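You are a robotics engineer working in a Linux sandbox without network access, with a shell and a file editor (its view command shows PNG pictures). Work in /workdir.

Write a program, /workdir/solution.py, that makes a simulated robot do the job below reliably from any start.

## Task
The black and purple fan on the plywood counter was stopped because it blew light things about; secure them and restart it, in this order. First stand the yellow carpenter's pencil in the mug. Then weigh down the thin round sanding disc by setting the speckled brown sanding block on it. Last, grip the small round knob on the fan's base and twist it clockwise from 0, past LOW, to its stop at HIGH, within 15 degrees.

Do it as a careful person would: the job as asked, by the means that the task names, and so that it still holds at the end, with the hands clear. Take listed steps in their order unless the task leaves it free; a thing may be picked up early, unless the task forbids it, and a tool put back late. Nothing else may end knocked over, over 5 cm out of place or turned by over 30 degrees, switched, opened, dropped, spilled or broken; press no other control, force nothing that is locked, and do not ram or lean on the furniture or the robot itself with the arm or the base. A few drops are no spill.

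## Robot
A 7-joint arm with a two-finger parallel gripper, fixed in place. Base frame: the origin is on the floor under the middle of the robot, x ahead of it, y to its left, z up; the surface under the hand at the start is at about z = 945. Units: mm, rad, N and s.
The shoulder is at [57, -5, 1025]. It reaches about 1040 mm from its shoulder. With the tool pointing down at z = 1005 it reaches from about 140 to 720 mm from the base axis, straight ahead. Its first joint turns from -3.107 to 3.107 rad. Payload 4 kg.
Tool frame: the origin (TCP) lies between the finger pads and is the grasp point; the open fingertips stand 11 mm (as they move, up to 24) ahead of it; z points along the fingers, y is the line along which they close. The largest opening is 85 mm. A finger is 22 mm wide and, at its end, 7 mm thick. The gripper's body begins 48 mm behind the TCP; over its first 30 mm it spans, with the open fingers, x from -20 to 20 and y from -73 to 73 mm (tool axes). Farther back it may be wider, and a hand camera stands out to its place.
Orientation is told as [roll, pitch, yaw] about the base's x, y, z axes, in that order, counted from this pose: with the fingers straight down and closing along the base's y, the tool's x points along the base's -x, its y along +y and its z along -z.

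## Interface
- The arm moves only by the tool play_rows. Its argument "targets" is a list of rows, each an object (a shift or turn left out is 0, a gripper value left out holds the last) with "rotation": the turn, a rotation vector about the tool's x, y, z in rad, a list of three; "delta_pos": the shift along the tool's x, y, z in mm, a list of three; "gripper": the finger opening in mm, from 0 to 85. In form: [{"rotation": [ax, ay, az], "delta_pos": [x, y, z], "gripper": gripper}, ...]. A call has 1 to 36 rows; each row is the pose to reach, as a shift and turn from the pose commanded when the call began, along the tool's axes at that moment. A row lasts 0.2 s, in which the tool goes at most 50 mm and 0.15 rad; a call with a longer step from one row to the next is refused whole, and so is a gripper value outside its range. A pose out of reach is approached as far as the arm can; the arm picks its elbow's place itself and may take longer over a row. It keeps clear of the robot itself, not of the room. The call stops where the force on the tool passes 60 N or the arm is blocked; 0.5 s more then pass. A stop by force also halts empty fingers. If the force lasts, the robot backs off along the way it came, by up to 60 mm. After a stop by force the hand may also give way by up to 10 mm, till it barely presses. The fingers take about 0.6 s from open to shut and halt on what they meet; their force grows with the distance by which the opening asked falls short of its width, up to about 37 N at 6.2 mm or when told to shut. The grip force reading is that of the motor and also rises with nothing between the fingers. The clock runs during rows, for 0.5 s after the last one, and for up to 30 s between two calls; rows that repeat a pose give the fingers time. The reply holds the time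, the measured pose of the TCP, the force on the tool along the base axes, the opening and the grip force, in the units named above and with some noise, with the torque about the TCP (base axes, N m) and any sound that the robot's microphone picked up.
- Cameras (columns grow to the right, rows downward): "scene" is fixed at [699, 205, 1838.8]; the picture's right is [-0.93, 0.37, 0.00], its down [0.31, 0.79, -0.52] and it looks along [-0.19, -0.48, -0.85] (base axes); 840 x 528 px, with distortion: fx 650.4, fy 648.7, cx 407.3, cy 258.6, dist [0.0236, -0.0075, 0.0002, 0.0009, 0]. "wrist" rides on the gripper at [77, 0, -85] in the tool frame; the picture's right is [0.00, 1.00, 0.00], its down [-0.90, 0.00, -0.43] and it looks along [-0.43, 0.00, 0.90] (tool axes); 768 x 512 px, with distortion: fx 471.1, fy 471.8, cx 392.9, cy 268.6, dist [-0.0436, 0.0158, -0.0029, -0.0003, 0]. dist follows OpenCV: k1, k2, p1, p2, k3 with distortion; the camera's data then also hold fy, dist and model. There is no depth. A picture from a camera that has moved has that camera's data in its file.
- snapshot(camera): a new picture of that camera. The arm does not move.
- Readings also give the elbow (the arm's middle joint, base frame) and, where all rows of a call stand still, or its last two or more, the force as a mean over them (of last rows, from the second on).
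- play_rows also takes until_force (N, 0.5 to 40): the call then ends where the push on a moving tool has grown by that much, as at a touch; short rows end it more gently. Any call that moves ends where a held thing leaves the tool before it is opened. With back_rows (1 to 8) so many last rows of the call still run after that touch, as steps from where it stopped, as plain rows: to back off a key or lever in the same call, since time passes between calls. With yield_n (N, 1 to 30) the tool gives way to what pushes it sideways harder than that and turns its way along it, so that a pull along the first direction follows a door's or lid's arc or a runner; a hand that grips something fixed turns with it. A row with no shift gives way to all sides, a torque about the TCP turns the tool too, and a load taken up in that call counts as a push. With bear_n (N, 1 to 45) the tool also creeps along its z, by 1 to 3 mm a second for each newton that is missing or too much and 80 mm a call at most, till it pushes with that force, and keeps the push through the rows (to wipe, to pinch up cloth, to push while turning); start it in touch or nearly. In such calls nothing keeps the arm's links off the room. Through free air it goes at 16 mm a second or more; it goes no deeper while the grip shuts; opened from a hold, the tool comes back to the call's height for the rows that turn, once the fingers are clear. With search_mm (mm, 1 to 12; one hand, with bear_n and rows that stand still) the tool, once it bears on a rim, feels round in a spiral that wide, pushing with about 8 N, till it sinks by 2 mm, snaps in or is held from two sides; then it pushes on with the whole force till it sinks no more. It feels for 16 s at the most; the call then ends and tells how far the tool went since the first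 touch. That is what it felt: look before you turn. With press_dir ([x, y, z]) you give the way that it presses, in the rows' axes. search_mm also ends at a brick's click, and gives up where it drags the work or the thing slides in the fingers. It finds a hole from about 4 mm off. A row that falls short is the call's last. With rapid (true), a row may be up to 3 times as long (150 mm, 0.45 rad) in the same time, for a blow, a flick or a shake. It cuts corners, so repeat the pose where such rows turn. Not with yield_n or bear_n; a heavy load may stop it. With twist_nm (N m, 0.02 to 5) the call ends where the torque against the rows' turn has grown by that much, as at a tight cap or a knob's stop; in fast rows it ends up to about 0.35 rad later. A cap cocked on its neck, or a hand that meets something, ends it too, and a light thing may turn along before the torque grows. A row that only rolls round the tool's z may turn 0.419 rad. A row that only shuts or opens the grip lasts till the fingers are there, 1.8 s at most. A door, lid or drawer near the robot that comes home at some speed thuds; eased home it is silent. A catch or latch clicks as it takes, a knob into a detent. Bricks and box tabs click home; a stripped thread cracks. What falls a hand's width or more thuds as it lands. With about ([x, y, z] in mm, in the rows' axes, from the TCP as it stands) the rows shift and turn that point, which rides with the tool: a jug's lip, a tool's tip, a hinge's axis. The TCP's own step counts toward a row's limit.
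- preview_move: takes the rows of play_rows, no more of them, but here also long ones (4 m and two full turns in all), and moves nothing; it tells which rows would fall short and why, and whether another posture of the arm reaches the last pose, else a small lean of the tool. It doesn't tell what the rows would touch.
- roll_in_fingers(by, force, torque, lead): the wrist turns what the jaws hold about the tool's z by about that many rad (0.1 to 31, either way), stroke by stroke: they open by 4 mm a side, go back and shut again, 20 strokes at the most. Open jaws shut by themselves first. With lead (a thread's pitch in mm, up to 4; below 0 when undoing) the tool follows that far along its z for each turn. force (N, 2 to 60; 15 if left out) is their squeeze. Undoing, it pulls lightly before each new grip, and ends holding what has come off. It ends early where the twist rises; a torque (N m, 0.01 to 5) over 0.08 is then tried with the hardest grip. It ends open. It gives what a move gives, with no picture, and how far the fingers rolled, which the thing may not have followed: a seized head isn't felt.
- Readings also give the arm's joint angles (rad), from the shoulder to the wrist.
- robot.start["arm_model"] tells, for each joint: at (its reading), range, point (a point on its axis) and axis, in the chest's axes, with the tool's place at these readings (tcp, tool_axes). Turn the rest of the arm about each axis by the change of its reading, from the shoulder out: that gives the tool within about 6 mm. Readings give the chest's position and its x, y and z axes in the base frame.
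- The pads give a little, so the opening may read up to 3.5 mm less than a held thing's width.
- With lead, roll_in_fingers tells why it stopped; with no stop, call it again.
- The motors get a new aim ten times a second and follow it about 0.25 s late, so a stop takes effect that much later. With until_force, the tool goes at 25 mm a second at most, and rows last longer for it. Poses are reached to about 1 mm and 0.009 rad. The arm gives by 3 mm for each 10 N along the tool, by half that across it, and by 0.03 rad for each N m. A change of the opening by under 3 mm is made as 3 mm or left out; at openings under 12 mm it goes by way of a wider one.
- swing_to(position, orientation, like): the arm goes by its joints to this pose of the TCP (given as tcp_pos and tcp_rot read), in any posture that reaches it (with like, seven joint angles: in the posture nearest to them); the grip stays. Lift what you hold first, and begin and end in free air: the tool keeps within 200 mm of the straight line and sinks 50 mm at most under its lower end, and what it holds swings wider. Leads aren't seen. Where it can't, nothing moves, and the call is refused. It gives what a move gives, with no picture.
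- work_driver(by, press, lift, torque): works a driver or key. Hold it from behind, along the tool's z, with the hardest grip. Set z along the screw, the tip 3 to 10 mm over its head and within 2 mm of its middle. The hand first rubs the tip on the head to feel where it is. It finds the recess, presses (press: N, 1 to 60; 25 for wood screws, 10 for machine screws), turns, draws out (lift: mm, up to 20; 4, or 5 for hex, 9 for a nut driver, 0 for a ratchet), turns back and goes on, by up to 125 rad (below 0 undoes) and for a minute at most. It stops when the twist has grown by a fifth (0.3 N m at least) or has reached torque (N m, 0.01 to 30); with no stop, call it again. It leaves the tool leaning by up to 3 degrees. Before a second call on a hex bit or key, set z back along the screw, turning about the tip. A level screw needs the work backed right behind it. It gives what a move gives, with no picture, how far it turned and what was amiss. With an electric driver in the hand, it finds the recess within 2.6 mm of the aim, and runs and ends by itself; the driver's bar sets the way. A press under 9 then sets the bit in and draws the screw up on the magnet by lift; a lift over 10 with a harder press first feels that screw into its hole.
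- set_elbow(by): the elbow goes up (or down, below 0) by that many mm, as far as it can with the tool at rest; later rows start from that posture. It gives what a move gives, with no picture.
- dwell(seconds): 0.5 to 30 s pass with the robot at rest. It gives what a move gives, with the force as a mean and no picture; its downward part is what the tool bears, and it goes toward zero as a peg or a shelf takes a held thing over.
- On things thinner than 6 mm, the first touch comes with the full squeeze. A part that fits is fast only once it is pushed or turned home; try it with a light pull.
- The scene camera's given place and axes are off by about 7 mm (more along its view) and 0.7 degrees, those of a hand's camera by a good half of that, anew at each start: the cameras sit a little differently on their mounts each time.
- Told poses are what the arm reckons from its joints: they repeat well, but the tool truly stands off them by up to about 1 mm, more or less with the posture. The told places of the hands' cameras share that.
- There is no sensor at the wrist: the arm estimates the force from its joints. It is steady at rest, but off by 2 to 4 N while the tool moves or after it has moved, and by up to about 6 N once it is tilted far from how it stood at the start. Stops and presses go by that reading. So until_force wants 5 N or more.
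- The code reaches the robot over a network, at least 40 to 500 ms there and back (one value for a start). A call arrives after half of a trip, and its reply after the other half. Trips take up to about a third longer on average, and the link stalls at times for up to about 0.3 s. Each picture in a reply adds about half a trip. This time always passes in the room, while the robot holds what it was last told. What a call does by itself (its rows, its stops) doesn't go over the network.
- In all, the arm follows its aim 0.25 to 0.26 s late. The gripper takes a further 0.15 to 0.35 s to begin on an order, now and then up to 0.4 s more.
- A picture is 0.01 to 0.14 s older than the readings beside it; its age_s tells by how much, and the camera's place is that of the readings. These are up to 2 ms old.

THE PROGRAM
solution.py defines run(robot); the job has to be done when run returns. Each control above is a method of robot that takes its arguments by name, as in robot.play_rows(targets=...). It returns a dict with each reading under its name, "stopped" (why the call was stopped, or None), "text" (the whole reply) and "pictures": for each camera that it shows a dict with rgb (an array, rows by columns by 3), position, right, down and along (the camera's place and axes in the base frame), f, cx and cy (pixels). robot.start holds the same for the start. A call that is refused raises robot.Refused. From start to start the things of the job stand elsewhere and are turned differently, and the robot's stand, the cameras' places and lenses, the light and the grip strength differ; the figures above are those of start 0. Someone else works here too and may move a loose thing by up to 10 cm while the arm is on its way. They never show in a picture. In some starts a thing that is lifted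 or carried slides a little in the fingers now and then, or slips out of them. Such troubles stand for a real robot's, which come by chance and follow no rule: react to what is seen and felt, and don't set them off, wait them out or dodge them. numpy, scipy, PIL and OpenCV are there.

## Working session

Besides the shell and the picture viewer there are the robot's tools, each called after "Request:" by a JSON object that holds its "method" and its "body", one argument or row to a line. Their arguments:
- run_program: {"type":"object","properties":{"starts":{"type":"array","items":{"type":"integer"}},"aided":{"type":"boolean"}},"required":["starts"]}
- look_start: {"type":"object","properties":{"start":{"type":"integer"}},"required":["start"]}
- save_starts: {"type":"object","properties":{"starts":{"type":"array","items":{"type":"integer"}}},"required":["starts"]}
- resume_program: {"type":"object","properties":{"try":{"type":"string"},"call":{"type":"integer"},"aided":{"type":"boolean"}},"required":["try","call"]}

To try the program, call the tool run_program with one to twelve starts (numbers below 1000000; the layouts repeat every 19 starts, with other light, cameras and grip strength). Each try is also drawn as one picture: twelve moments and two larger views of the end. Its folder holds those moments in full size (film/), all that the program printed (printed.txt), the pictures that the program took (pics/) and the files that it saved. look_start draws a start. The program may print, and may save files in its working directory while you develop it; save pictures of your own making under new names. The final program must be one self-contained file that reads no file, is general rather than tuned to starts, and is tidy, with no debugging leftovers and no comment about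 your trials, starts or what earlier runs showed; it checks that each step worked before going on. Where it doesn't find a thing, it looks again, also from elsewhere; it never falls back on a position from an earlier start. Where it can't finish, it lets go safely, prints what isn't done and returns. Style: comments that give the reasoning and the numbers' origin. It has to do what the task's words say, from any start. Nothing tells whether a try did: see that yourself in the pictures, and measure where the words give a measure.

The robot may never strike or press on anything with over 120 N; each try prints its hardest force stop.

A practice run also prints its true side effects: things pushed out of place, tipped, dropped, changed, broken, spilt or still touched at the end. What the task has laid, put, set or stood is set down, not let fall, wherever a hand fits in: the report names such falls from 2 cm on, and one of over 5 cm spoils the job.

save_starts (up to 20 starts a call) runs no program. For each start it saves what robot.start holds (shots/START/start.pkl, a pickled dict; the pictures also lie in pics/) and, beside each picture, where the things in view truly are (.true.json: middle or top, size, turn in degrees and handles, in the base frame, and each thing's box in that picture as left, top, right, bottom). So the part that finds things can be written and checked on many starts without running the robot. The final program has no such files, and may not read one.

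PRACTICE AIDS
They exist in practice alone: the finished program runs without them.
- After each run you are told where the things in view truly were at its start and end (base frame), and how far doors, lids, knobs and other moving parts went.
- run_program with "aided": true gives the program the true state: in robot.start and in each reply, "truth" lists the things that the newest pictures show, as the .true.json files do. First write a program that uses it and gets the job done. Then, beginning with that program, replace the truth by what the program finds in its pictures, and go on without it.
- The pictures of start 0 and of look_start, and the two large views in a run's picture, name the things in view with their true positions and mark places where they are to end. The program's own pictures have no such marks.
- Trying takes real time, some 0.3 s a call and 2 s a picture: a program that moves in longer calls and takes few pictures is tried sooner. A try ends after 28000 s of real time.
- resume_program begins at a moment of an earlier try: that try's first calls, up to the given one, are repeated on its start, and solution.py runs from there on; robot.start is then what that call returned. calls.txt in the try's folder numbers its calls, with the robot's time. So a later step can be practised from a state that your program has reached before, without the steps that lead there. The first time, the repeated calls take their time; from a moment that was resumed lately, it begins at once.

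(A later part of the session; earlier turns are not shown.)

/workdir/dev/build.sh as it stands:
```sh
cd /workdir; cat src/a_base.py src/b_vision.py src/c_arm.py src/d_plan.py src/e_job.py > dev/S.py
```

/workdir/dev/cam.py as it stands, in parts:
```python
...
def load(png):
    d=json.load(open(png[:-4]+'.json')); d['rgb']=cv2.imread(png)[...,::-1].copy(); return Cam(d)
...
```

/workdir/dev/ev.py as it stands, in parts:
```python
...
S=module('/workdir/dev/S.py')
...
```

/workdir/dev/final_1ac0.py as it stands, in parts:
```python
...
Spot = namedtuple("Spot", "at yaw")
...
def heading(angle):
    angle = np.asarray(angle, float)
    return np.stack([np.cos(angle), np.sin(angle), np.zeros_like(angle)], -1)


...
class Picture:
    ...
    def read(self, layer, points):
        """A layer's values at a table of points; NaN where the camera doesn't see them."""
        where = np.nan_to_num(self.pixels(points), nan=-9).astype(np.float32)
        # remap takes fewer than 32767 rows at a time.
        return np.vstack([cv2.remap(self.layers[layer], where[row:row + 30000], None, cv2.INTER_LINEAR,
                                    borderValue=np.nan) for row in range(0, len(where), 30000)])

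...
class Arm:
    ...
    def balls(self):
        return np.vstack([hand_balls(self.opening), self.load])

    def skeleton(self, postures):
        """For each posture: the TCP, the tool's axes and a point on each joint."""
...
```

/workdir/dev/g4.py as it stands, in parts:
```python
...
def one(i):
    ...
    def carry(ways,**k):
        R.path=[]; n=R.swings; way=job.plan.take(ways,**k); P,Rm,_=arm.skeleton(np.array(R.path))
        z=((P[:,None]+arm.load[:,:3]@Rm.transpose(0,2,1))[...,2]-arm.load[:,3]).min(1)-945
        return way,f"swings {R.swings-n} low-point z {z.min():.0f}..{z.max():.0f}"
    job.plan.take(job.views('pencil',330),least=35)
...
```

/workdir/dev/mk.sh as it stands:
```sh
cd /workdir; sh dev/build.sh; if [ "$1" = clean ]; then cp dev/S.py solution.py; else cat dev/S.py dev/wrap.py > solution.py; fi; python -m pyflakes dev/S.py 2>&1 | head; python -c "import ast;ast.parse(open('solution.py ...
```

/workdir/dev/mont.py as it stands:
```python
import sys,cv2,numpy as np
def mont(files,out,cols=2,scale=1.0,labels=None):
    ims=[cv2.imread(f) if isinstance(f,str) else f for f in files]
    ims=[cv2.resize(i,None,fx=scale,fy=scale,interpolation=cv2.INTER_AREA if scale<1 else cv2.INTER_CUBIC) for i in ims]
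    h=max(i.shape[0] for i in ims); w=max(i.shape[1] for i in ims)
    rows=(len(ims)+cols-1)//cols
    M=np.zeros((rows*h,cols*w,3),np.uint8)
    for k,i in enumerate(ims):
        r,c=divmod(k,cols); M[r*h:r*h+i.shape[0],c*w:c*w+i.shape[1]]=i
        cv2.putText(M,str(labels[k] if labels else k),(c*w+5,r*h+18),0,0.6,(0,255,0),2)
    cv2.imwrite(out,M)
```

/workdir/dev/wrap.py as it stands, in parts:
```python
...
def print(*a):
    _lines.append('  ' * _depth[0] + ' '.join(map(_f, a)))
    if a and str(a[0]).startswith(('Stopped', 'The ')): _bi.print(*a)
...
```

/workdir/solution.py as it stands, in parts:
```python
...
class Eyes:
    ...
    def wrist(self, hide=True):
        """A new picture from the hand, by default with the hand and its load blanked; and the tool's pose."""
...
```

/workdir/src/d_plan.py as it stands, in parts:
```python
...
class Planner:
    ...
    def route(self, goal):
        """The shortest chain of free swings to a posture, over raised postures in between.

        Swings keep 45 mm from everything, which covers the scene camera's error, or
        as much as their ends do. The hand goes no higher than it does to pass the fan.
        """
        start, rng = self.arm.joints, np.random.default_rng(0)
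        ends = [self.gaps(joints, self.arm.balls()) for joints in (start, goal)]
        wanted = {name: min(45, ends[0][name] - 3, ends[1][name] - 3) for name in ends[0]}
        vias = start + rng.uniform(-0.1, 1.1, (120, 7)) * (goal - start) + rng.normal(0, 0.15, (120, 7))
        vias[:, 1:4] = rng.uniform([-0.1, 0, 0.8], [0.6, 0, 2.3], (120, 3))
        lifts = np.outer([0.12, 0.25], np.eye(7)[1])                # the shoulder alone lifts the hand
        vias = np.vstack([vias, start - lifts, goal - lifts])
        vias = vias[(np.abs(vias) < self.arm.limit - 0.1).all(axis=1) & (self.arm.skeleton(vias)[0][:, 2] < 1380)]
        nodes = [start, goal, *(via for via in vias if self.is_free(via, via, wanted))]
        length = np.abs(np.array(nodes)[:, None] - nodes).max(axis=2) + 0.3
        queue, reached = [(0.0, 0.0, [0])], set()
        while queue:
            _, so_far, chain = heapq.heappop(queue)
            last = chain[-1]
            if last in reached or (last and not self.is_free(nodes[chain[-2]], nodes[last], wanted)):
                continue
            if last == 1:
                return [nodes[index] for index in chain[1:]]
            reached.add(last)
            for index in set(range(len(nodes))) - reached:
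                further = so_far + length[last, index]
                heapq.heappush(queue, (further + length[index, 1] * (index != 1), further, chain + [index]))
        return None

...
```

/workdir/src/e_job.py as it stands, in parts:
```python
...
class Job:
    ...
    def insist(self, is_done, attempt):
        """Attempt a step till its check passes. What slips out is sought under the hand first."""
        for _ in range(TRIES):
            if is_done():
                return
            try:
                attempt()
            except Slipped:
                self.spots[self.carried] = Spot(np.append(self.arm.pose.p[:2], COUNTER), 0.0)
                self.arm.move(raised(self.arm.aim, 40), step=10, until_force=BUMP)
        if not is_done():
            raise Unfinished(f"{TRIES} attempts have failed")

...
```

```bash
cd /workdir && python - <<'E'
s=open('dev/g4.py').read()
s=s.replace("""        return way,f"swings""","""        rng=np.random.default_rng(1); m=sp['mug']; hit=0
        for _ in range(60):
            job.spots['mug']=S.Spot(m.at+rng.uniform(50,100)*S.heading(rng.uniform(0,7)),m.yaw); B=arm.balls(); Q=np.array(R.path); G=job.plan.gaps
            hit+=G(Q[::2],B)['mug']<0 and G(Q[:1],B)['mug']>0 and G(Q[-1:],B)['mug']>0
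        job.spots['mug']=m
        return way,f"hits {hit} swings""")
open('dev/g4.py','w').write(s)
E
cd dev; python g4.py > g4_old.txt; cd ..; python - <<'E'
def sub(fn, pairs):
    s=open(fn).read()
    for a,b in pairs:
        assert s.count(a)==1,(fn,a,s.count(a))
        s=s.replace(a,b)
    open(fn,'w').write(s)
sub('src/d_plan.py',[
('''        lifts = np.outer([0.12, 0.25], np.eye(7)[1])                # the shoulder alone lifts the hand
        vias = np.vstack([vias, start - lifts, goal - lifts])
''','''        lifts = np.outer([0.06, 0.12, 0.25], np.eye(7)[1])          # the shoulder alone lifts the hand
        vias = np.vstack([vias, start - lifts, (start + goal) / 2 - lifts, goal - lifts])
'''),
('''        length = np.abs(np.array(nodes)[:, None] - nodes).max(axis=2) + 0.3
''','''        length = np.abs(np.array(nodes)[:, None] - nodes).max(axis=2) + 0.3
        if self.arm.holds:                      # a load is carried low, so that it can't fall far
            heights = self.arm.skeleton(nodes)[0][:, 2]
            length += np.maximum(heights - heights[:2].max(), 0) / 100
'''),
])
E
sh dev/build.sh; cd dev; python g4.py > g4_new.txt; paste -d'\n' g4_old.txt g4_new.txt | sed 's/low-point //g; s/swings/sw/g'
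```

```text
0 | pencil hits 0 sw 2 z 66..252 | block hits 5 sw 2 z 47..209
0 | pencil hits 1 sw 2 z 61..123 | block hits 0 sw 3 z 47..125
1 | pencil hits 0 sw 2 z 65..247 | block hits 0 sw 2 z 47..198
1 | pencil hits 0 sw 2 z 65..180 | block hits 0 sw 2 z 47..62
2 | pencil hits 0 sw 2 z 65..181 | block hits 0 sw 2 z 47..99
2 | pencil hits 0 sw 2 z 65..181 | block hits 0 sw 2 z 45..55
3 | pencil hits 0 sw 2 z 66..375 | block hits 0 sw 1 z 47..55
3 | pencil hits 0 sw 2 z 66..206 | block hits 0 sw 1 z 47..55
4 | pencil hits 0 sw 2 z 65..273 | block hits 0 sw 1 z 45..55
4 | pencil hits 5 sw 2 z 65..153 | block hits 0 sw 1 z 45..55
5 | pencil hits 2 sw 2 z 65..242 | block hits 0 sw 1 z 47..62
5 | pencil hits 0 sw 2 z 65..180 | block hits 0 sw 1 z 47..62
6 | pencil hits 0 sw 2 z 66..199 | block hits 0 sw 2 z 47..293
6 | pencil hits 0 sw 2 z 66..196 | block hits 0 sw 2 z 47..64
7 | pencil hits 1 sw 2 z 66..298 | block hits 0 sw 1 z 47..59
7 | pencil hits 0 sw 3 z 66..156 | block hits 0 sw 1 z 47..59
8 | pencil hits 0 sw 2 z 65..275 | block hits 0 sw 2 z 47..112
8 | pencil hits 0 sw 3 z 65..181 | block hits 0 sw 2 z 47..61
9 | pencil hits 0 sw 2 z 65..321 | block hits 3 sw 1 z 47..55
9 | pencil hits 0 sw 2 z 65..202 | block hits 3 sw 1 z 47..55
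10 | pencil hits 6 sw 2 z 66..183 | block hits 0 sw 2 z 47..222
10 | pencil hits 6 sw 2 z 66..183 | block hits 0 sw 2 z 47..82
11 | pencil hits 0 sw 2 z 66..406 | block hits 0 sw 1 z 47..55
11 | pencil hits 0 sw 2 z 66..226 | block hits 0 sw 1 z 47..55
12 | pencil hits 0 sw 2 z 65..179 | block hits 0 sw 1 z 47..55
12 | pencil hits 0 sw 2 z 65..179 | block hits 0 sw 1 z 47..55
13 | pencil hits 0 sw 2 z 65..286 | block hits 0 sw 1 z 47..55
13 | pencil hits 0 sw 2 z 65..179 | block hits 0 sw 1 z 47..55
14 | pencil hits 0 sw 2 z 65..205 | block hits 1 sw 1 z 47..59
14 | pencil hits 0 sw 2 z 65..210 | block hits 1 sw 1 z 47..59
15 | pencil hits 0 sw 2 z 60..228 | block hits 1 sw 3 z 47..180
15 | pencil hits 0 sw 2 z 64..196 | block hits 2 sw 3 z 47..180
16 | pencil hits 0 sw 2 z 65..183 | block hits 0 sw 1 z 45..55
16 | pencil hits 0 sw 2 z 65..183 | block hits 0 sw 1 z 45..55
17 | pencil hits 0 sw 2 z 65..184 | block hits 0 sw 1 z 47..55
17 | pencil hits 2 sw 2 z 48..147 | block hits 0 sw 1 z 47..55
18 | pencil hits 0 sw 2 z 66..372 | block hits 0 sw 2 z 47..72
18 | pencil hits 0 sw 2 z 66..208 | block hits 0 sw 2 z 47..72
```

```bash
cd /workdir && python - <<'E'
s=open('src/e_job.py').read()
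a='''            except Slipped:
                self.spots[self.carried] = Spot('''
assert s.count(a)==1
s=s.replace(a,'''            except Slipped:
                print(f"The {self.carried} has slipped from the fingers; looking for it again.")
                self.spots[self.carried] = Spot(''')
open('src/e_job.py','w').write(s)
E
sh dev/mk.sh clean 2>&1 | tail -1; md5sum solution.py; cp solution.py dev/final_b.py; grep -c "def run" solution.py
```

```text
1286 dev/S.py
6c1c429240ac1d0b09612f050a9076a3  solution.py
1
```

Request:
{"method": "run_program", "body": {
  "starts": [300,301,302,303,304,305,306,307,308],
  "aided": false
}}

```text
start 300: the program ran to its end; ended at 228 s after 94 calls; force stops 0; side effects: none; picture: runs/030_start300/film.png
truly, at the start (base frame, mm): carpenter pencil middle [352.0, -306.0, 948.0], turned 59.0 degrees; mug middle [534.0, -119.0, 992.0], turned -78.0 degrees; sanding block middle [519.0, -255.0, 960.0], turned -79.0 degrees; spare sanding disc middle [626.0, 31.0, 946.0], turned 177.0 degrees; jobsite fan speed dial middle [594.0, -512.0, 995.0], turned to 0.0 degrees (shut 0.0, open 120.0)
truly, at the end (base frame, mm): carpenter pencil middle [536.0, -89.0, 1015.0], turned 64.0 degrees; mug middle [534.0, -119.0, 992.0], turned -78.0 degrees; sanding block middle [625.0, 30.0, 962.0], turned -13.0 degrees; spare sanding disc middle [626.0, 31.0, 946.0], turned 177.0 degrees; jobsite fan speed dial middle [594.0, -514.0, 995.0], turned to 120.0 degrees (shut 0.0, open 120.0); jobsite fan rotor middle [645.0, -540.0, 1201.0], turned to 231238.2 degrees (shut 0.0, open 360.0); jobsite fan head middle [652.0, -544.0, 1197.0], turned to 27.2 degrees (shut -20.0, open 60.0)
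truly, parts that move: jobsite fan speed dial turns from 0 (shut) to 120 (open) degrees: 0 at the start, 0 to 120 on the way, 120 at the end; jobsite fan rotor turns from 0 (shut) to 360 (open) degrees: 0 at the start, 0 to 231238 on the way, 231238 at the end; jobsite fan head turns from -20 (shut) to 60 (open) degrees: 27 at the start, 27 to 27.2 on the way, 27.2 at the end; jobsite fan battery release catch turns from 0 (shut) to 14 (open) degrees: -0 at the start, -0 to -0 on the way, -0 at the end

start 301: the program ran to its end; ended at 281 s after 111 calls; force stops 0; side effects: none; picture: runs/030_start301/film.png
truly, at the start (base frame, mm): carpenter pencil middle [457.0, -290.0, 948.0], turned 68.0 degrees; mug middle [507.0, 31.0, 992.0], turned 71.0 degrees; sanding block middle [562.0, -320.0, 960.0], turned 88.0 degrees; spare sanding disc middle [697.0, -177.0, 946.0], turned -38.0 degrees; jobsite fan speed dial middle [654.0, -562.0, 995.0], turned to 0.0 degrees (shut 0.0, open 120.0)
truly, at the end (base frame, mm): carpenter pencil middle [507.0, 37.0, 1031.0], turned -107.0 degrees; mug middle [507.0, 31.0, 992.0], turned 71.0 degrees; sanding block middle [699.0, -177.0, 962.0], turned 150.0 degrees; spare sanding disc middle [697.0, -177.0, 946.0], turned -38.0 degrees; jobsite fan speed dial middle [654.0, -561.0, 995.0], turned to 120.0 degrees (shut 0.0, open 120.0)
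truly, parts that move: jobsite fan speed dial turns from 0 (shut) to 120 (open) degrees: 0 at the start, 0 to 120 on the way, 120 at the end; jobsite fan rotor turns from 0 (shut) to 360 (open) degrees: 0 at the start, 0 to 160747 on the way, 160747 at the end; jobsite fan head turns from -20 (shut) to 60 (open) degrees: 27 at the start, 27 to 27.2 on the way, 27.2 at the end; jobsite fan battery release catch turns from 0 (shut) to 14 (open) degrees: -0 at the start, -0 to -0 on the way, -0 at the end
The block has slipped from the fingers; looking for it again.

start 302: the program ran to its end; ended at 271 s after 103 calls; force stops 0; side effects: none; picture: runs/030_start302/film.png
truly, at the start (base frame, mm): carpenter pencil middle [454.0, -302.0, 948.0], turned 110.0 degrees; mug middle [506.0, -41.0, 992.0], turned -71.0 degrees; sanding block middle [645.0, -289.0, 960.0], turned -179.0 degrees; spare sanding disc middle [722.0, -78.0, 946.0], turned -151.0 degrees; jobsite fan speed dial middle [681.0, -512.0, 995.0], turned to 0.0 degrees (shut 0.0, open 120.0)
truly, at the end (base frame, mm): carpenter pencil middle [507.0, -11.0, 1016.0], turned 75.0 degrees; mug middle [506.0, -41.0, 992.0], turned -71.0 degrees; sanding block middle [726.0, -79.0, 962.0], turned -172.0 degrees; spare sanding disc middle [722.0, -78.0, 946.0], turned -151.0 degrees; jobsite fan speed dial middle [681.0, -513.0, 995.0], turned to 120.0 degrees (shut 0.0, open 120.0)
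truly, parts that move: jobsite fan speed dial turns from 0 (shut) to 120 (open) degrees: 0 at the start, 0 to 120 on the way, 120 at the end; jobsite fan rotor turns from 0 (shut) to 360 (open) degrees: 0 at the start, 0 to 238493 on the way, 238493 at the end; jobsite fan head turns from -20 (shut) to 60 (open) degrees: 27 at the start, 27 to 27.2 on the way, 27.2 at the end; jobsite fan battery release catch turns from 0 (shut) to 14 (open) degrees: -0 at the start, -0 to -0 on the way, -0 at the end

start 303: the program ran to its end; ended at 213 s after 85 calls; force stops 0; side effects: none; picture: runs/030_start303/film.png
truly, at the start (base frame, mm): carpenter pencil middle [35.0, -489.0, 948.0], turned -52.0 degrees; mug middle [500.0, -452.0, 992.0], turned 49.0 degrees; sanding block middle [224.0, -446.0, 960.0], turned 47.0 degrees; spare sanding disc middle [424.0, -600.0, 946.0], turned 149.0 degrees; jobsite fan speed dial middle [156.0, -880.0, 995.0], turned to 0.0 degrees (shut 0.0, open 120.0)
truly, at the end (base frame, mm): carpenter pencil middle [512.0, -461.0, 1031.0], turned -163.0 degrees; mug middle [500.0, -452.0, 992.0], turned 49.0 degrees; sanding block middle [426.0, -599.0, 962.0], turned 106.0 degrees; spare sanding disc middle [424.0, -600.0, 946.0], turned 149.0 degrees; jobsite fan speed dial middle [156.0, -880.0, 995.0], turned to 120.0 degrees (shut 0.0, open 120.0)
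truly, parts that move: jobsite fan speed dial turns from 0 (shut) to 120 (open) degrees: 0 at the start, 0 to 120 on the way, 120 at the end; jobsite fan rotor turns from 0 (shut) to 360 (open) degrees: 0 at the start, 0 to 157205 on the way, 157205 at the end; jobsite fan head turns from -20 (shut) to 60 (open) degrees: 27 at the start, 27 to 27.2 on the way, 27.2 at the end; jobsite fan battery release catch turns from 0 (shut) to 14 (open) degrees: -0 at the start, -0 to -0 on the way, -0 at the end

start 304: the program ran to its end; ended at 297 s after 124 calls; force stops 0; side effects: none; picture: runs/030_start304/film.png
truly, at the start (base frame, mm): carpenter pencil middle [614.0, -264.0, 948.0], turned -11.0 degrees; mug middle [628.0, -141.0, 992.0], turned -81.0 degrees; sanding block middle [472.0, -258.0, 960.0], turned 69.0 degrees; spare sanding disc middle [740.0, -127.0, 946.0], turned 180.0 degrees; jobsite fan speed dial middle [747.0, -539.0, 995.0], turned to 0.0 degrees (shut 0.0, open 120.0)
truly, at the end (base frame, mm): carpenter pencil middle [635.0, -101.0, 1031.0], turned -121.0 degrees; mug middle [628.0, -141.0, 992.0], turned -81.0 degrees; sanding block middle [741.0, -126.0, 962.0], turned 124.0 degrees; spare sanding disc middle [740.0, -127.0, 946.0], turned 180.0 degrees; jobsite fan speed dial middle [747.0, -539.0, 995.0], turned to 119.6 degrees (shut 0.0, open 120.0)
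truly, parts that move: jobsite fan speed dial turns from 0 (shut) to 120 (open) degrees: 0 at the start, 0 to 119.6 on the way, 119.6 at the end; jobsite fan rotor turns from 0 (shut) to 360 (open) degrees: 0 at the start, 0 to 151802 on the way, 151802 at the end; jobsite fan head turns from -20 (shut) to 60 (open) degrees: 27 at the start, 27 to 27.2 on the way, 27.2 at the end; jobsite fan battery release catch turns from 0 (shut) to 14 (open) degrees: -0 at the start, -0 to -0 on the way, -0 at the end
The block has slipped from the fingers; looking for it again.
The block has slipped from the fingers; looking for it again.

start 305: the program ran to its end; ended at 260 s after 88 calls; force stops 0; side effects: none; picture: runs/030_start305/film.png
truly, at the start (base frame, mm): carpenter pencil middle [441.0, -262.0, 948.0], turned -86.0 degrees; mug middle [520.0, 58.0, 992.0], turned -60.0 degrees; sanding block middle [515.0, -274.0, 960.0], turned -94.0 degrees; spare sanding disc middle [550.0, -139.0, 946.0], turned 177.0 degrees; jobsite fan speed dial middle [601.0, -512.0, 995.0], turned to 0.0 degrees (shut 0.0, open 120.0)
truly, at the end (base frame, mm): carpenter pencil middle [515.0, 98.0, 1031.0], turned -93.0 degrees; mug middle [520.0, 58.0, 992.0], turned -60.0 degrees; sanding block middle [550.0, -142.0, 962.0], turned -32.0 degrees; spare sanding disc middle [550.0, -139.0, 946.0], turned 177.0 degrees; jobsite fan speed dial middle [601.0, -512.0, 995.0], turned to 120.0 degrees (shut 0.0, open 120.0); jobsite fan rotor middle [652.0, -539.0, 1201.0], turned to 286707.0 degrees (shut 0.0, open 360.0); jobsite fan head middle [659.0, -543.0, 1197.0], turned to 27.3 degrees (shut -20.0, open 60.0)
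truly, parts that move: jobsite fan speed dial turns from 0 (shut) to 120 (open) degrees: 0 at the start, 0 to 120 on the way, 120 at the end; jobsite fan rotor turns from 0 (shut) to 360 (open) degrees: 0 at the start, 0 to 286707 on the way, 286707 at the end; jobsite fan head turns from -20 (shut) to 60 (open) degrees: 27 at the start, 27 to 27.3 on the way, 27.3 at the end; jobsite fan battery release catch turns from 0 (shut) to 14 (open) degrees: -0 at the start, -0 to -0 on the way, -0 at the end

start 306: the program ran to its end; ended at 220 s after 90 calls; force stops 0; side effects: none; picture: runs/030_start306/film.png
truly, at the start (base frame, mm): carpenter pencil middle [387.0, -260.0, 948.0], turned 110.0 degrees; mug middle [396.0, 113.0, 992.0], turned -151.0 degrees; sanding block middle [640.0, -267.0, 960.0], turned 103.0 degrees; spare sanding disc middle [662.0, -33.0, 946.0], turned 98.0 degrees; jobsite fan speed dial middle [654.0, -512.0, 995.0], turned to 0.0 degrees (shut 0.0, open 120.0)
truly, at the end (base frame, mm): carpenter pencil middle [404.0, 133.0, 1016.0], turned 112.0 degrees; mug middle [396.0, 113.0, 992.0], turned -151.0 degrees; sanding block middle [663.0, -33.0, 962.0], turned 162.0 degrees; spare sanding disc middle [662.0, -33.0, 946.0], turned 98.0 degrees; jobsite fan speed dial middle [654.0, -513.0, 995.0], turned to 120.0 degrees (shut 0.0, open 120.0)
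truly, parts that move: jobsite fan speed dial turns from 0 (shut) to 120 (open) degrees: 0 at the start, 0 to 120 on the way, 120 at the end; jobsite fan rotor turns from 0 (shut) to 360 (open) degrees: 0 at the start, 0 to 202446 on the way, 202446 at the end; jobsite fan head turns from -20 (shut) to 60 (open) degrees: 27 at the start, 27 to 27.2 on the way, 27.2 at the end; jobsite fan battery release catch turns from 0 (shut) to 14 (open) degrees: -0 at the start, -0 to -0 on the way, -0 at the end

start 307: the program ran to its end; ended at 230 s after 91 calls; force stops 0; side effects: none; picture: runs/030_start307/film.png
truly, at the start (base frame, mm): carpenter pencil middle [409.0, -255.0, 948.0], turned -97.0 degrees; mug middle [442.0, 73.0, 992.0], turned -42.0 degrees; sanding block middle [481.0, -245.0, 960.0], turned -86.0 degrees; spare sanding disc middle [734.0, -210.0, 946.0], turned 120.0 degrees; jobsite fan speed dial middle [560.0, -512.0, 995.0], turned to 0.0 degrees (shut 0.0, open 120.0)
truly, at the end (base frame, mm): carpenter pencil middle [427.0, 98.0, 1016.0], turned 96.0 degrees; mug middle [442.0, 73.0, 992.0], turned -42.0 degrees; sanding block middle [734.0, -210.0, 962.0], turned -47.0 degrees; spare sanding disc middle [734.0, -210.0, 946.0], turned 120.0 degrees; jobsite fan speed dial middle [560.0, -512.0, 995.0], turned to 120.0 degrees (shut 0.0, open 120.0); jobsite fan rotor middle [611.0, -539.0, 1201.0], turned to 226119.3 degrees (shut 0.0, open 360.0); jobsite fan head middle [618.0, -543.0, 1197.0], turned to 27.2 degrees (shut -20.0, open 60.0)
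truly, parts that move: jobsite fan speed dial turns from 0 (shut) to 120 (open) degrees: 0 at the start, 0 to 120 on the way, 120 at the end; jobsite fan rotor turns from 0 (shut) to 360 (open) degrees: 0 at the start, 0 to 226119 on the way, 226119 at the end; jobsite fan head turns from -20 (shut) to 60 (open) degrees: 27 at the start, 27 to 27.2 on the way, 27.2 at the end; jobsite fan battery release catch turns from 0 (shut) to 14 (open) degrees: -0 at the start, -0 to -0 on the way, -0 at the end

start 308: the program ran to its end; ended at 317 s after 140 calls; force stops 0; side effects: none; picture: runs/030_start308/film.png
truly, at the start (base frame, mm): carpenter pencil middle [479.0, -356.0, 948.0], turned 66.0 degrees; mug middle [508.0, -142.0, 992.0], turned 1.0 degrees; sanding block middle [645.0, -170.0, 960.0], turned 172.0 degrees; spare sanding disc middle [861.0, -92.0, 946.0], turned 101.0 degrees; jobsite fan speed dial middle [699.0, -512.0, 995.0], turned to 0.0 degrees (shut 0.0, open 120.0)
truly, at the end (base frame, mm): carpenter pencil middle [484.0, -154.0, 1015.0], turned -114.0 degrees; mug middle [508.0, -142.0, 992.0], turned 1.0 degrees; sanding block middle [864.0, -91.0, 962.0], turned -157.0 degrees; spare sanding disc middle [861.0, -92.0, 946.0], turned 101.0 degrees; jobsite fan speed dial middle [699.0, -512.0, 995.0], turned to 120.0 degrees (shut 0.0, open 120.0)
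truly, parts that move: jobsite fan speed dial turns from 0 (shut) to 120 (open) degrees: 0 at the start, 0 to 120 on the way, 120 at the end; jobsite fan rotor turns from 0 (shut) to 360 (open) degrees: 0 at the start, 0 to 208746 on the way, 208746 at the end; jobsite fan head turns from -20 (shut) to 60 (open) degrees: 27 at the start, 27 to 27.2 on the way, 27.2 at the end; jobsite fan battery release catch turns from 0 (shut) to 14 (open) degrees: -0 at the start, -0 to -0 on the way, -0 at the end
```

Request:
{"method": "run_program", "body": {
  "starts": [309,310,311,312,313,314,315,316,317,318],
  "aided": false
}}

```text
start 309: the program ran to its end; ended at 210 s after 91 calls; force stops 0; side effects: none; picture: runs/031_start309/film.png
truly, at the start (base frame, mm): carpenter pencil middle [177.0, -393.0, 948.0], turned 54.0 degrees; mug middle [376.0, -374.0, 992.0], turned -67.0 degrees; sanding block middle [271.0, -572.0, 960.0], turned -62.0 degrees; spare sanding disc middle [472.0, -706.0, 946.0], turned 65.0 degrees; jobsite fan speed dial middle [143.0, -867.0, 995.0], turned to 0.0 degrees (shut 0.0, open 120.0)
truly, at the end (base frame, mm): carpenter pencil middle [381.0, -352.0, 1015.0], turned 27.0 degrees; mug middle [376.0, -374.0, 992.0], turned -67.0 degrees; sanding block middle [474.0, -708.0, 962.0], turned -60.0 degrees; spare sanding disc middle [472.0, -706.0, 946.0], turned 65.0 degrees; jobsite fan speed dial middle [143.0, -867.0, 995.0], turned to 120.0 degrees (shut 0.0, open 120.0)
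truly, parts that move: jobsite fan speed dial turns from 0 (shut) to 120 (open) degrees: 0 at the start, 0 to 120 on the way, 120 at the end; jobsite fan rotor turns from 0 (shut) to 360 (open) degrees: 0 at the start, 0 to 213261 on the way, 213261 at the end; jobsite fan head turns from -20 (shut) to 60 (open) degrees: 27 at the start, 27 to 27.2 on the way, 27.2 at the end; jobsite fan battery release catch turns from 0 (shut) to 14 (open) degrees: -0 at the start, -0 to -0 on the way, -0 at the end

start 310: the program ran to its end; ended at 212 s after 91 calls; force stops 0; side effects: none; picture: runs/031_start310/film.png
truly, at the start (base frame, mm): carpenter pencil middle [397.0, -191.0, 948.0], turned 19.0 degrees; mug middle [402.0, 64.0, 992.0], turned 101.0 degrees; sanding block middle [579.0, -270.0, 960.0], turned 79.0 degrees; spare sanding disc middle [706.0, -244.0, 946.0], turned 110.0 degrees; jobsite fan speed dial middle [600.0, -512.0, 995.0], turned to 0.0 degrees (shut 0.0, open 120.0)
truly, at the end (base frame, mm): carpenter pencil middle [404.0, 70.0, 1031.0], turned -89.0 degrees; mug middle [402.0, 64.0, 992.0], turned 101.0 degrees; sanding block middle [709.0, -245.0, 962.0], turned 144.0 degrees; spare sanding disc middle [706.0, -244.0, 946.0], turned 110.0 degrees; jobsite fan speed dial middle [600.0, -511.0, 995.0], turned to 120.0 degrees (shut 0.0, open 120.0); jobsite fan rotor middle [651.0, -538.0, 1201.0], turned to 216766.8 degrees (shut 0.0, open 360.0); jobsite fan head middle [658.0, -542.0, 1197.0], turned to 27.2 degrees (shut -20.0, open 60.0)
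truly, parts that move: jobsite fan speed dial turns from 0 (shut) to 120 (open) degrees: 0 at the start, 0 to 120 on the way, 120 at the end; jobsite fan rotor turns from 0 (shut) to 360 (open) degrees: 0 at the start, 0 to 216767 on the way, 216767 at the end; jobsite fan head turns from -20 (shut) to 60 (open) degrees: 27 at the start, 27 to 27.2 on the way, 27.2 at the end; jobsite fan battery release catch turns from 0 (shut) to 14 (open) degrees: -0 at the start, -0 to -0 on the way, -0 at the end

start 311: the program ran to its end; ended at 261 s after 125 calls; force stops 0; side effects: none; picture: runs/031_start311/film.png
truly, at the start (base frame, mm): carpenter pencil middle [370.0, 467.0, 948.0], turned -90.0 degrees; mug middle [303.0, 477.0, 992.0], turned -94.0 degrees; sanding block middle [171.0, 586.0, 960.0], turned 89.0 degrees; spare sanding disc middle [35.0, 781.0, 946.0], turned 42.0 degrees; jobsite fan speed dial middle [562.0, 714.0, 995.0], turned to 0.0 degrees (shut 0.0, open 120.0)
truly, at the end (base frame, mm): carpenter pencil middle [317.0, 494.0, 1015.0], turned -5.0 degrees; mug middle [303.0, 477.0, 992.0], turned -94.0 degrees; sanding block middle [36.0, 783.0, 962.0], turned 91.0 degrees; spare sanding disc middle [35.0, 781.0, 946.0], turned 42.0 degrees; jobsite fan speed dial middle [564.0, 714.0, 995.0], turned to 120.0 degrees (shut 0.0, open 120.0)
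truly, parts that move: jobsite fan speed dial turns from 0 (shut) to 120 (open) degrees: 0 at the start, 0 to 120 on the way, 120 at the end; jobsite fan rotor turns from 0 (shut) to 360 (open) degrees: 0 at the start, 0 to 292909 on the way, 292909 at the end; jobsite fan head turns from -20 (shut) to 60 (open) degrees: 27 at the start, 27 to 27.3 on the way, 27.3 at the end; jobsite fan battery release catch turns from 0 (shut) to 14 (open) degrees: -0 at the start, -0 to -0 on the way, -0 at the end

start 312: the program ran to its end; ended at 240 s after 106 calls; force stops 0; side effects: none; picture: runs/031_start312/film.png
truly, at the start (base frame, mm): carpenter pencil middle [326.0, -318.0, 948.0], turned -68.0 degrees; mug middle [392.0, -107.0, 992.0], turned -71.0 degrees; sanding block middle [456.0, -326.0, 960.0], turned 46.0 degrees; spare sanding disc middle [601.0, -208.0, 946.0], turned -175.0 degrees; jobsite fan speed dial middle [555.0, -562.0, 995.0], turned to 0.0 degrees (shut 0.0, open 120.0)
truly, at the end (base frame, mm): carpenter pencil middle [397.0, -69.0, 1031.0], turned -120.0 degrees; mug middle [392.0, -107.0, 992.0], turned -71.0 degrees; sanding block middle [602.0, -208.0, 962.0], turned -6.0 degrees; spare sanding disc middle [601.0, -208.0, 946.0], turned -175.0 degrees; jobsite fan speed dial middle [555.0, -561.0, 995.0], turned to 120.0 degrees (shut 0.0, open 120.0); jobsite fan rotor middle [606.0, -588.0, 1201.0], turned to 264272.7 degrees (shut 0.0, open 360.0); jobsite fan head middle [613.0, -592.0, 1197.0], turned to 27.3 degrees (shut -20.0, open 60.0)
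truly, parts that move: jobsite fan speed dial turns from 0 (shut) to 120 (open) degrees: 0 at the start, 0 to 120 on the way, 120 at the end; jobsite fan rotor turns from 0 (shut) to 360 (open) degrees: 0 at the start, 0 to 264273 on the way, 264273 at the end; jobsite fan head turns from -20 (shut) to 60 (open) degrees: 27 at the start, 27 to 27.3 on the way, 27.3 at the end; jobsite fan battery release catch turns from 0 (shut) to 14 (open) degrees: -0 at the start, -0 to -0 on the way, -0 at the end

start 313: the program ran to its end; ended at 322 s after 139 calls; force stops 0; side effects: none; picture: runs/031_start313/film.png
truly, at the start (base frame, mm): carpenter pencil middle [380.0, -184.0, 948.0], turned -85.0 degrees; mug middle [499.0, -253.0, 992.0], turned 98.0 degrees; sanding block middle [640.0, -307.0, 960.0], turned -153.0 degrees; spare sanding disc middle [719.0, -139.0, 946.0], turned 150.0 degrees; jobsite fan speed dial middle [694.0, -562.0, 995.0], turned to 0.0 degrees (shut 0.0, open 120.0)
truly, at the end (base frame, mm): carpenter pencil middle [500.0, -295.0, 1031.0], turned 80.0 degrees; mug middle [499.0, -253.0, 992.0], turned 98.0 degrees; sanding block middle [720.0, -139.0, 962.0], turned -147.0 degrees; spare sanding disc middle [719.0, -139.0, 946.0], turned 150.0 degrees; jobsite fan speed dial middle [694.0, -561.0, 995.0], turned to 120.0 degrees (shut 0.0, open 120.0)
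truly, parts that move: jobsite fan speed dial turns from 0 (shut) to 120 (open) degrees: 0 at the start, 0 to 120 on the way, 120 at the end; jobsite fan rotor turns from 0 (shut) to 360 (open) degrees: 0 at the start, 0 to 230574 on the way, 230574 at the end; jobsite fan head turns from -20 (shut) to 60 (open) degrees: 27 at the start, 27 to 27.3 on the way, 27.3 at the end; jobsite fan battery release catch turns from 0 (shut) to 14 (open) degrees: -0 at the start, -0 to -0 on the way, -0 at the end
The block has slipped from the fingers; looking for it again.

start 314: the program ran to its end; ended at 825 s after 343 calls; force stops 0; side effects: none; picture: runs/031_start314/film.png
truly, at the start (base frame, mm): carpenter pencil middle [210.0, -398.0, 948.0], turned -124.0 degrees; mug middle [322.0, -301.0, 992.0], turned -46.0 degrees; sanding block middle [356.0, -697.0, 960.0], turned -31.0 degrees; spare sanding disc middle [588.0, -721.0, 946.0], turned 104.0 degrees; jobsite fan speed dial middle [192.0, -916.0, 995.0], turned to 0.0 degrees (shut 0.0, open 120.0)
truly, at the end (base frame, mm): carpenter pencil middle [214.0, -403.0, 948.0], turned -125.0 degrees; mug middle [322.0, -301.0, 992.0], turned -46.0 degrees; sanding block middle [356.0, -697.0, 960.0], turned -31.0 degrees; spare sanding disc middle [588.0, -721.0, 946.0], turned 104.0 degrees; jobsite fan speed dial middle [192.0, -916.0, 995.0], turned to 0.0 degrees (shut 0.0, open 120.0)
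truly, parts that move: jobsite fan speed dial turns from 0 (shut) to 120 (open) degrees: 0 at the start, 0 to 0 on the way, 0 at the end; jobsite fan rotor turns from 0 (shut) to 360 (open) degrees: 0 at the start, 0 to 0 on the way, 0 at the end; jobsite fan head turns from -20 (shut) to 60 (open) degrees: 27 at the start, 27 to 27 on the way, 27 at the end; jobsite fan battery release catch turns from 0 (shut) to 14 (open) degrees: -0 at the start, -0 to -0 on the way, -0 at the end
Stopped: 6 attempts have failed. Not done: stand the pencil in the mug; set the block on the disc; turn the knob to HIGH.

start 315: the program ran to its end; ended at 250 s after 111 calls; force stops 0; side effects: none; picture: runs/031_start315/film.png
truly, at the start (base frame, mm): carpenter pencil middle [392.0, -247.0, 948.0], turned 69.0 degrees; mug middle [432.0, 107.0, 992.0], turned -6.0 degrees; sanding block middle [506.0, -174.0, 960.0], turned 26.0 degrees; spare sanding disc middle [582.0, -26.0, 946.0], turned 173.0 degrees; jobsite fan speed dial middle [620.0, -512.0, 995.0], turned to 0.0 degrees (shut 0.0, open 120.0)
truly, at the end (base frame, mm): carpenter pencil middle [417.0, 133.0, 1031.0], turned -91.0 degrees; mug middle [432.0, 107.0, 992.0], turned -6.0 degrees; sanding block middle [582.0, -26.0, 962.0], turned 27.0 degrees; spare sanding disc middle [582.0, -26.0, 946.0], turned 173.0 degrees; jobsite fan speed dial middle [620.0, -512.0, 995.0], turned to 120.0 degrees (shut 0.0, open 120.0)
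truly, parts that move: jobsite fan speed dial turns from 0 (shut) to 120 (open) degrees: 0 at the start, 0 to 120 on the way, 120 at the end; jobsite fan rotor turns from 0 (shut) to 360 (open) degrees: 0 at the start, 0 to 208560 on the way, 208560 at the end; jobsite fan head turns from -20 (shut) to 60 (open) degrees: 27 at the start, 27 to 27.2 on the way, 27.2 at the end; peninsula far cabinet top drawer slides from 0 (shut) to 410 (open) mm: 0 at the start, 0 to 0 on the way, 0 at the end; jobsite fan battery release catch turns from 0 (shut) to 14 (open) degrees: -0 at the start, -0 to -0 on the way, -0 at the end

start 316: the program ran to its end; ended at 228 s after 84 calls; force stops 0; side effects: none; picture: runs/031_start316/film.png
truly, at the start (base frame, mm): carpenter pencil middle [441.0, -344.0, 948.0], turned 95.0 degrees; mug middle [461.0, -83.0, 992.0], turned 23.0 degrees; sanding block middle [627.0, -259.0, 960.0], turned 88.0 degrees; spare sanding disc middle [653.0, -123.0, 946.0], turned -107.0 degrees; jobsite fan speed dial middle [601.0, -512.0, 995.0], turned to 0.0 degrees (shut 0.0, open 120.0)
truly, at the end (base frame, mm): carpenter pencil middle [450.0, -78.0, 1015.0], turned 66.0 degrees; mug middle [462.0, -83.0, 992.0], turned 23.0 degrees; sanding block middle [656.0, -125.0, 962.0], turned 138.0 degrees; spare sanding disc middle [653.0, -123.0, 946.0], turned -107.0 degrees; jobsite fan speed dial middle [601.0, -513.0, 995.0], turned to 120.0 degrees (shut 0.0, open 120.0); jobsite fan rotor middle [652.0, -540.0, 1201.0], turned to 197943.2 degrees (shut 0.0, open 360.0); jobsite fan head middle [659.0, -544.0, 1197.0], turned to 27.2 degrees (shut -20.0, open 60.0)
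truly, parts that move: jobsite fan speed dial turns from 0 (shut) to 120 (open) degrees: 0 at the start, 0 to 120 on the way, 120 at the end; jobsite fan rotor turns from 0 (shut) to 360 (open) degrees: 0 at the start, 0 to 197943 on the way, 197943 at the end; jobsite fan head turns from -20 (shut) to 60 (open) degrees: 27 at the start, 27 to 27.2 on the way, 27.2 at the end; jobsite fan battery release catch turns from 0 (shut) to 14 (open) degrees: -0 at the start, -0 to -0 on the way, -0 at the end

start 317: the program ran to its end; ended at 203 s after 101 calls; force stops 0; side effects: none; picture: runs/031_start317/film.png
truly, at the start (base frame, mm): carpenter pencil middle [372.0, -313.0, 948.0], turned -119.0 degrees; mug middle [496.0, 40.0, 992.0], turned -65.0 degrees; sanding block middle [599.0, -186.0, 960.0], turned -64.0 degrees; spare sanding disc middle [753.0, -167.0, 946.0], turned 38.0 degrees; jobsite fan speed dial middle [552.0, -512.0, 995.0], turned to 0.0 degrees (shut 0.0, open 120.0)
truly, at the end (base frame, mm): carpenter pencil middle [490.0, 79.0, 1031.0], turned -93.0 degrees; mug middle [496.0, 40.0, 992.0], turned -65.0 degrees; sanding block middle [755.0, -167.0, 962.0], turned -44.0 degrees; spare sanding disc middle [753.0, -167.0, 946.0], turned 38.0 degrees; jobsite fan speed dial middle [552.0, -511.0, 995.0], turned to 120.0 degrees (shut 0.0, open 120.0); jobsite fan rotor middle [603.0, -538.0, 1201.0], turned to 228183.1 degrees (shut 0.0, open 360.0); jobsite fan head middle [610.0, -542.0, 1197.0], turned to 27.2 degrees (shut -20.0, open 60.0)
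truly, parts that move: jobsite fan speed dial turns from 0 (shut) to 120 (open) degrees: 0 at the start, 0 to 120 on the way, 120 at the end; jobsite fan rotor turns from 0 (shut) to 360 (open) degrees: 0 at the start, 0 to 228183 on the way, 228183 at the end; jobsite fan head turns from -20 (shut) to 60 (open) degrees: 27 at the start, 27 to 27.2 on the way, 27.2 at the end; jobsite fan battery release catch turns from 0 (shut) to 14 (open) degrees: -0 at the start, -0 to -0 on the way, -0 at the end

start 318: the program ran to its end; ended at 192 s after 90 calls; force stops 0; side effects: none; picture: runs/031_start318/film.png
truly, at the start (base frame, mm): carpenter pencil middle [427.0, -306.0, 948.0], turned -62.0 degrees; mug middle [767.0, 79.0, 992.0], turned 109.0 degrees; sanding block middle [677.0, -150.0, 960.0], turned -8.0 degrees; spare sanding disc middle [864.0, -76.0, 946.0], turned 167.0 degrees; jobsite fan speed dial middle [838.0, -512.0, 995.0], turned to 0.0 degrees (shut 0.0, open 120.0)
truly, at the end (base frame, mm): carpenter pencil middle [791.0, 78.0, 1031.0], turned -135.0 degrees; mug middle [767.0, 79.0, 992.0], turned 109.0 degrees; sanding block middle [864.0, -76.0, 962.0], turned -4.0 degrees; spare sanding disc middle [864.0, -76.0, 946.0], turned 167.0 degrees; jobsite fan speed dial middle [839.0, -512.0, 995.0], turned to 120.0 degrees (shut 0.0, open 120.0)
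truly, parts that move: jobsite fan speed dial turns from 0 (shut) to 120 (open) degrees: 0 at the start, 0 to 120 on the way, 120 at the end; jobsite fan rotor turns from 0 (shut) to 360 (open) degrees: 0 at the start, 0 to 148268 on the way, 148268 at the end; jobsite fan head turns from -20 (shut) to 60 (open) degrees: 27 at the start, 27 to 27.2 on the way, 27.2 at the end; jobsite fan battery release catch turns from 0 (shut) to 14 (open) degrees: -0 at the start, -0 to -0 on the way, -0 at the end
```

```bash
cd /workdir && md5sum solution.py && sed -n 8,62p runs/031_start314/calls.txt | awk '{printf "%s:%s:%s ",$1,$2,substr($4,1,4)}'; echo; cd dev; python - <<'E'
import glob,cv2,json,numpy as np
from mont import mont
G=sorted(glob.glob('/workdir/runs/031_start314/pics/*wrist.png'))[3:15]
for g in G: j=json.load(open(g[:-3]+'json')); print(g[-13:-10],np.round(j['position']),np.round(j['along'],2))
mont(G,'m1.png',4,0.45,[g[-13:-10] for g in G])
E
```

```text
6c1c429240ac1d0b09612f050a9076a3  solution.py
8:27.0:swin 9:27.1:snap 10:35.7:swin 11:37.5:play 12:37.6:snap 13:38.9:play 14:42.6:play 15:42.7:snap 16:46.2:play 17:47.2:play 18:48.4:play 19:50.4:play 20:52.4:play 21:57.4:swin 22:65.1:swin 23:65.2:snap 24:66.1:play 25:67.9:play 26:70.7:play 27:70.8:snap 28:73.2:play 29:77.7:swin 30:81.2:swin 31:81.3:snap 32:84.2:swin 33:88.6:swin 34:88.7:snap 35:89.6:play 36:91.4:play 37:94.2:play 38:94.3:snap 39:96.8:play 40:100.9:swin 41:104.4:swin 42:104.5:snap 43:107.5:swin 44:111.9:swin 45:112.0:snap 46:112.9:play 47:114.7:play 48:117.5:play 49:117.6:snap 50:119.9:play 51:124.0:swin 52:127.5:swin 53:127.6:snap 54:132.9:swin 55:135.0:swin 56:143.0:play 57:143.8:play 58:145.4:play 59:147.8:play 60:150.5:play 61:155.7:swin 62:157.9:play 
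009 [ 324. -292. 1274.] [-0.09  0.02 -1.  ]
011 [ 217. -422. 1273.] [-0.04  0.09 -0.99]
015 [ 195. -423. 1168.] [-0.01 -0.   -1.  ]
019 [ 206. -405. 1092.] [-0.01 -0.   -1.  ]
030 [ 208. -348. 1200.] [ 0.85  0.49 -0.17]
035 [ 204. -350. 1131.] [ 0.85  0.5  -0.17]
040 [ 196. -387. 1273.] [-0.07  0.08 -0.99]
044 [ 209. -347. 1204.] [ 0.85  0.49 -0.2 ]
049 [ 210. -348. 1134.] [ 0.85  0.49 -0.2 ]
055 [ 199. -386. 1274.] [-0.07  0.08 -0.99]
059 [ 210. -347. 1204.] [ 0.85  0.49 -0.2 ]
063 [ 212. -346. 1133.] [ 0.85  0.49 -0.2 ]
```

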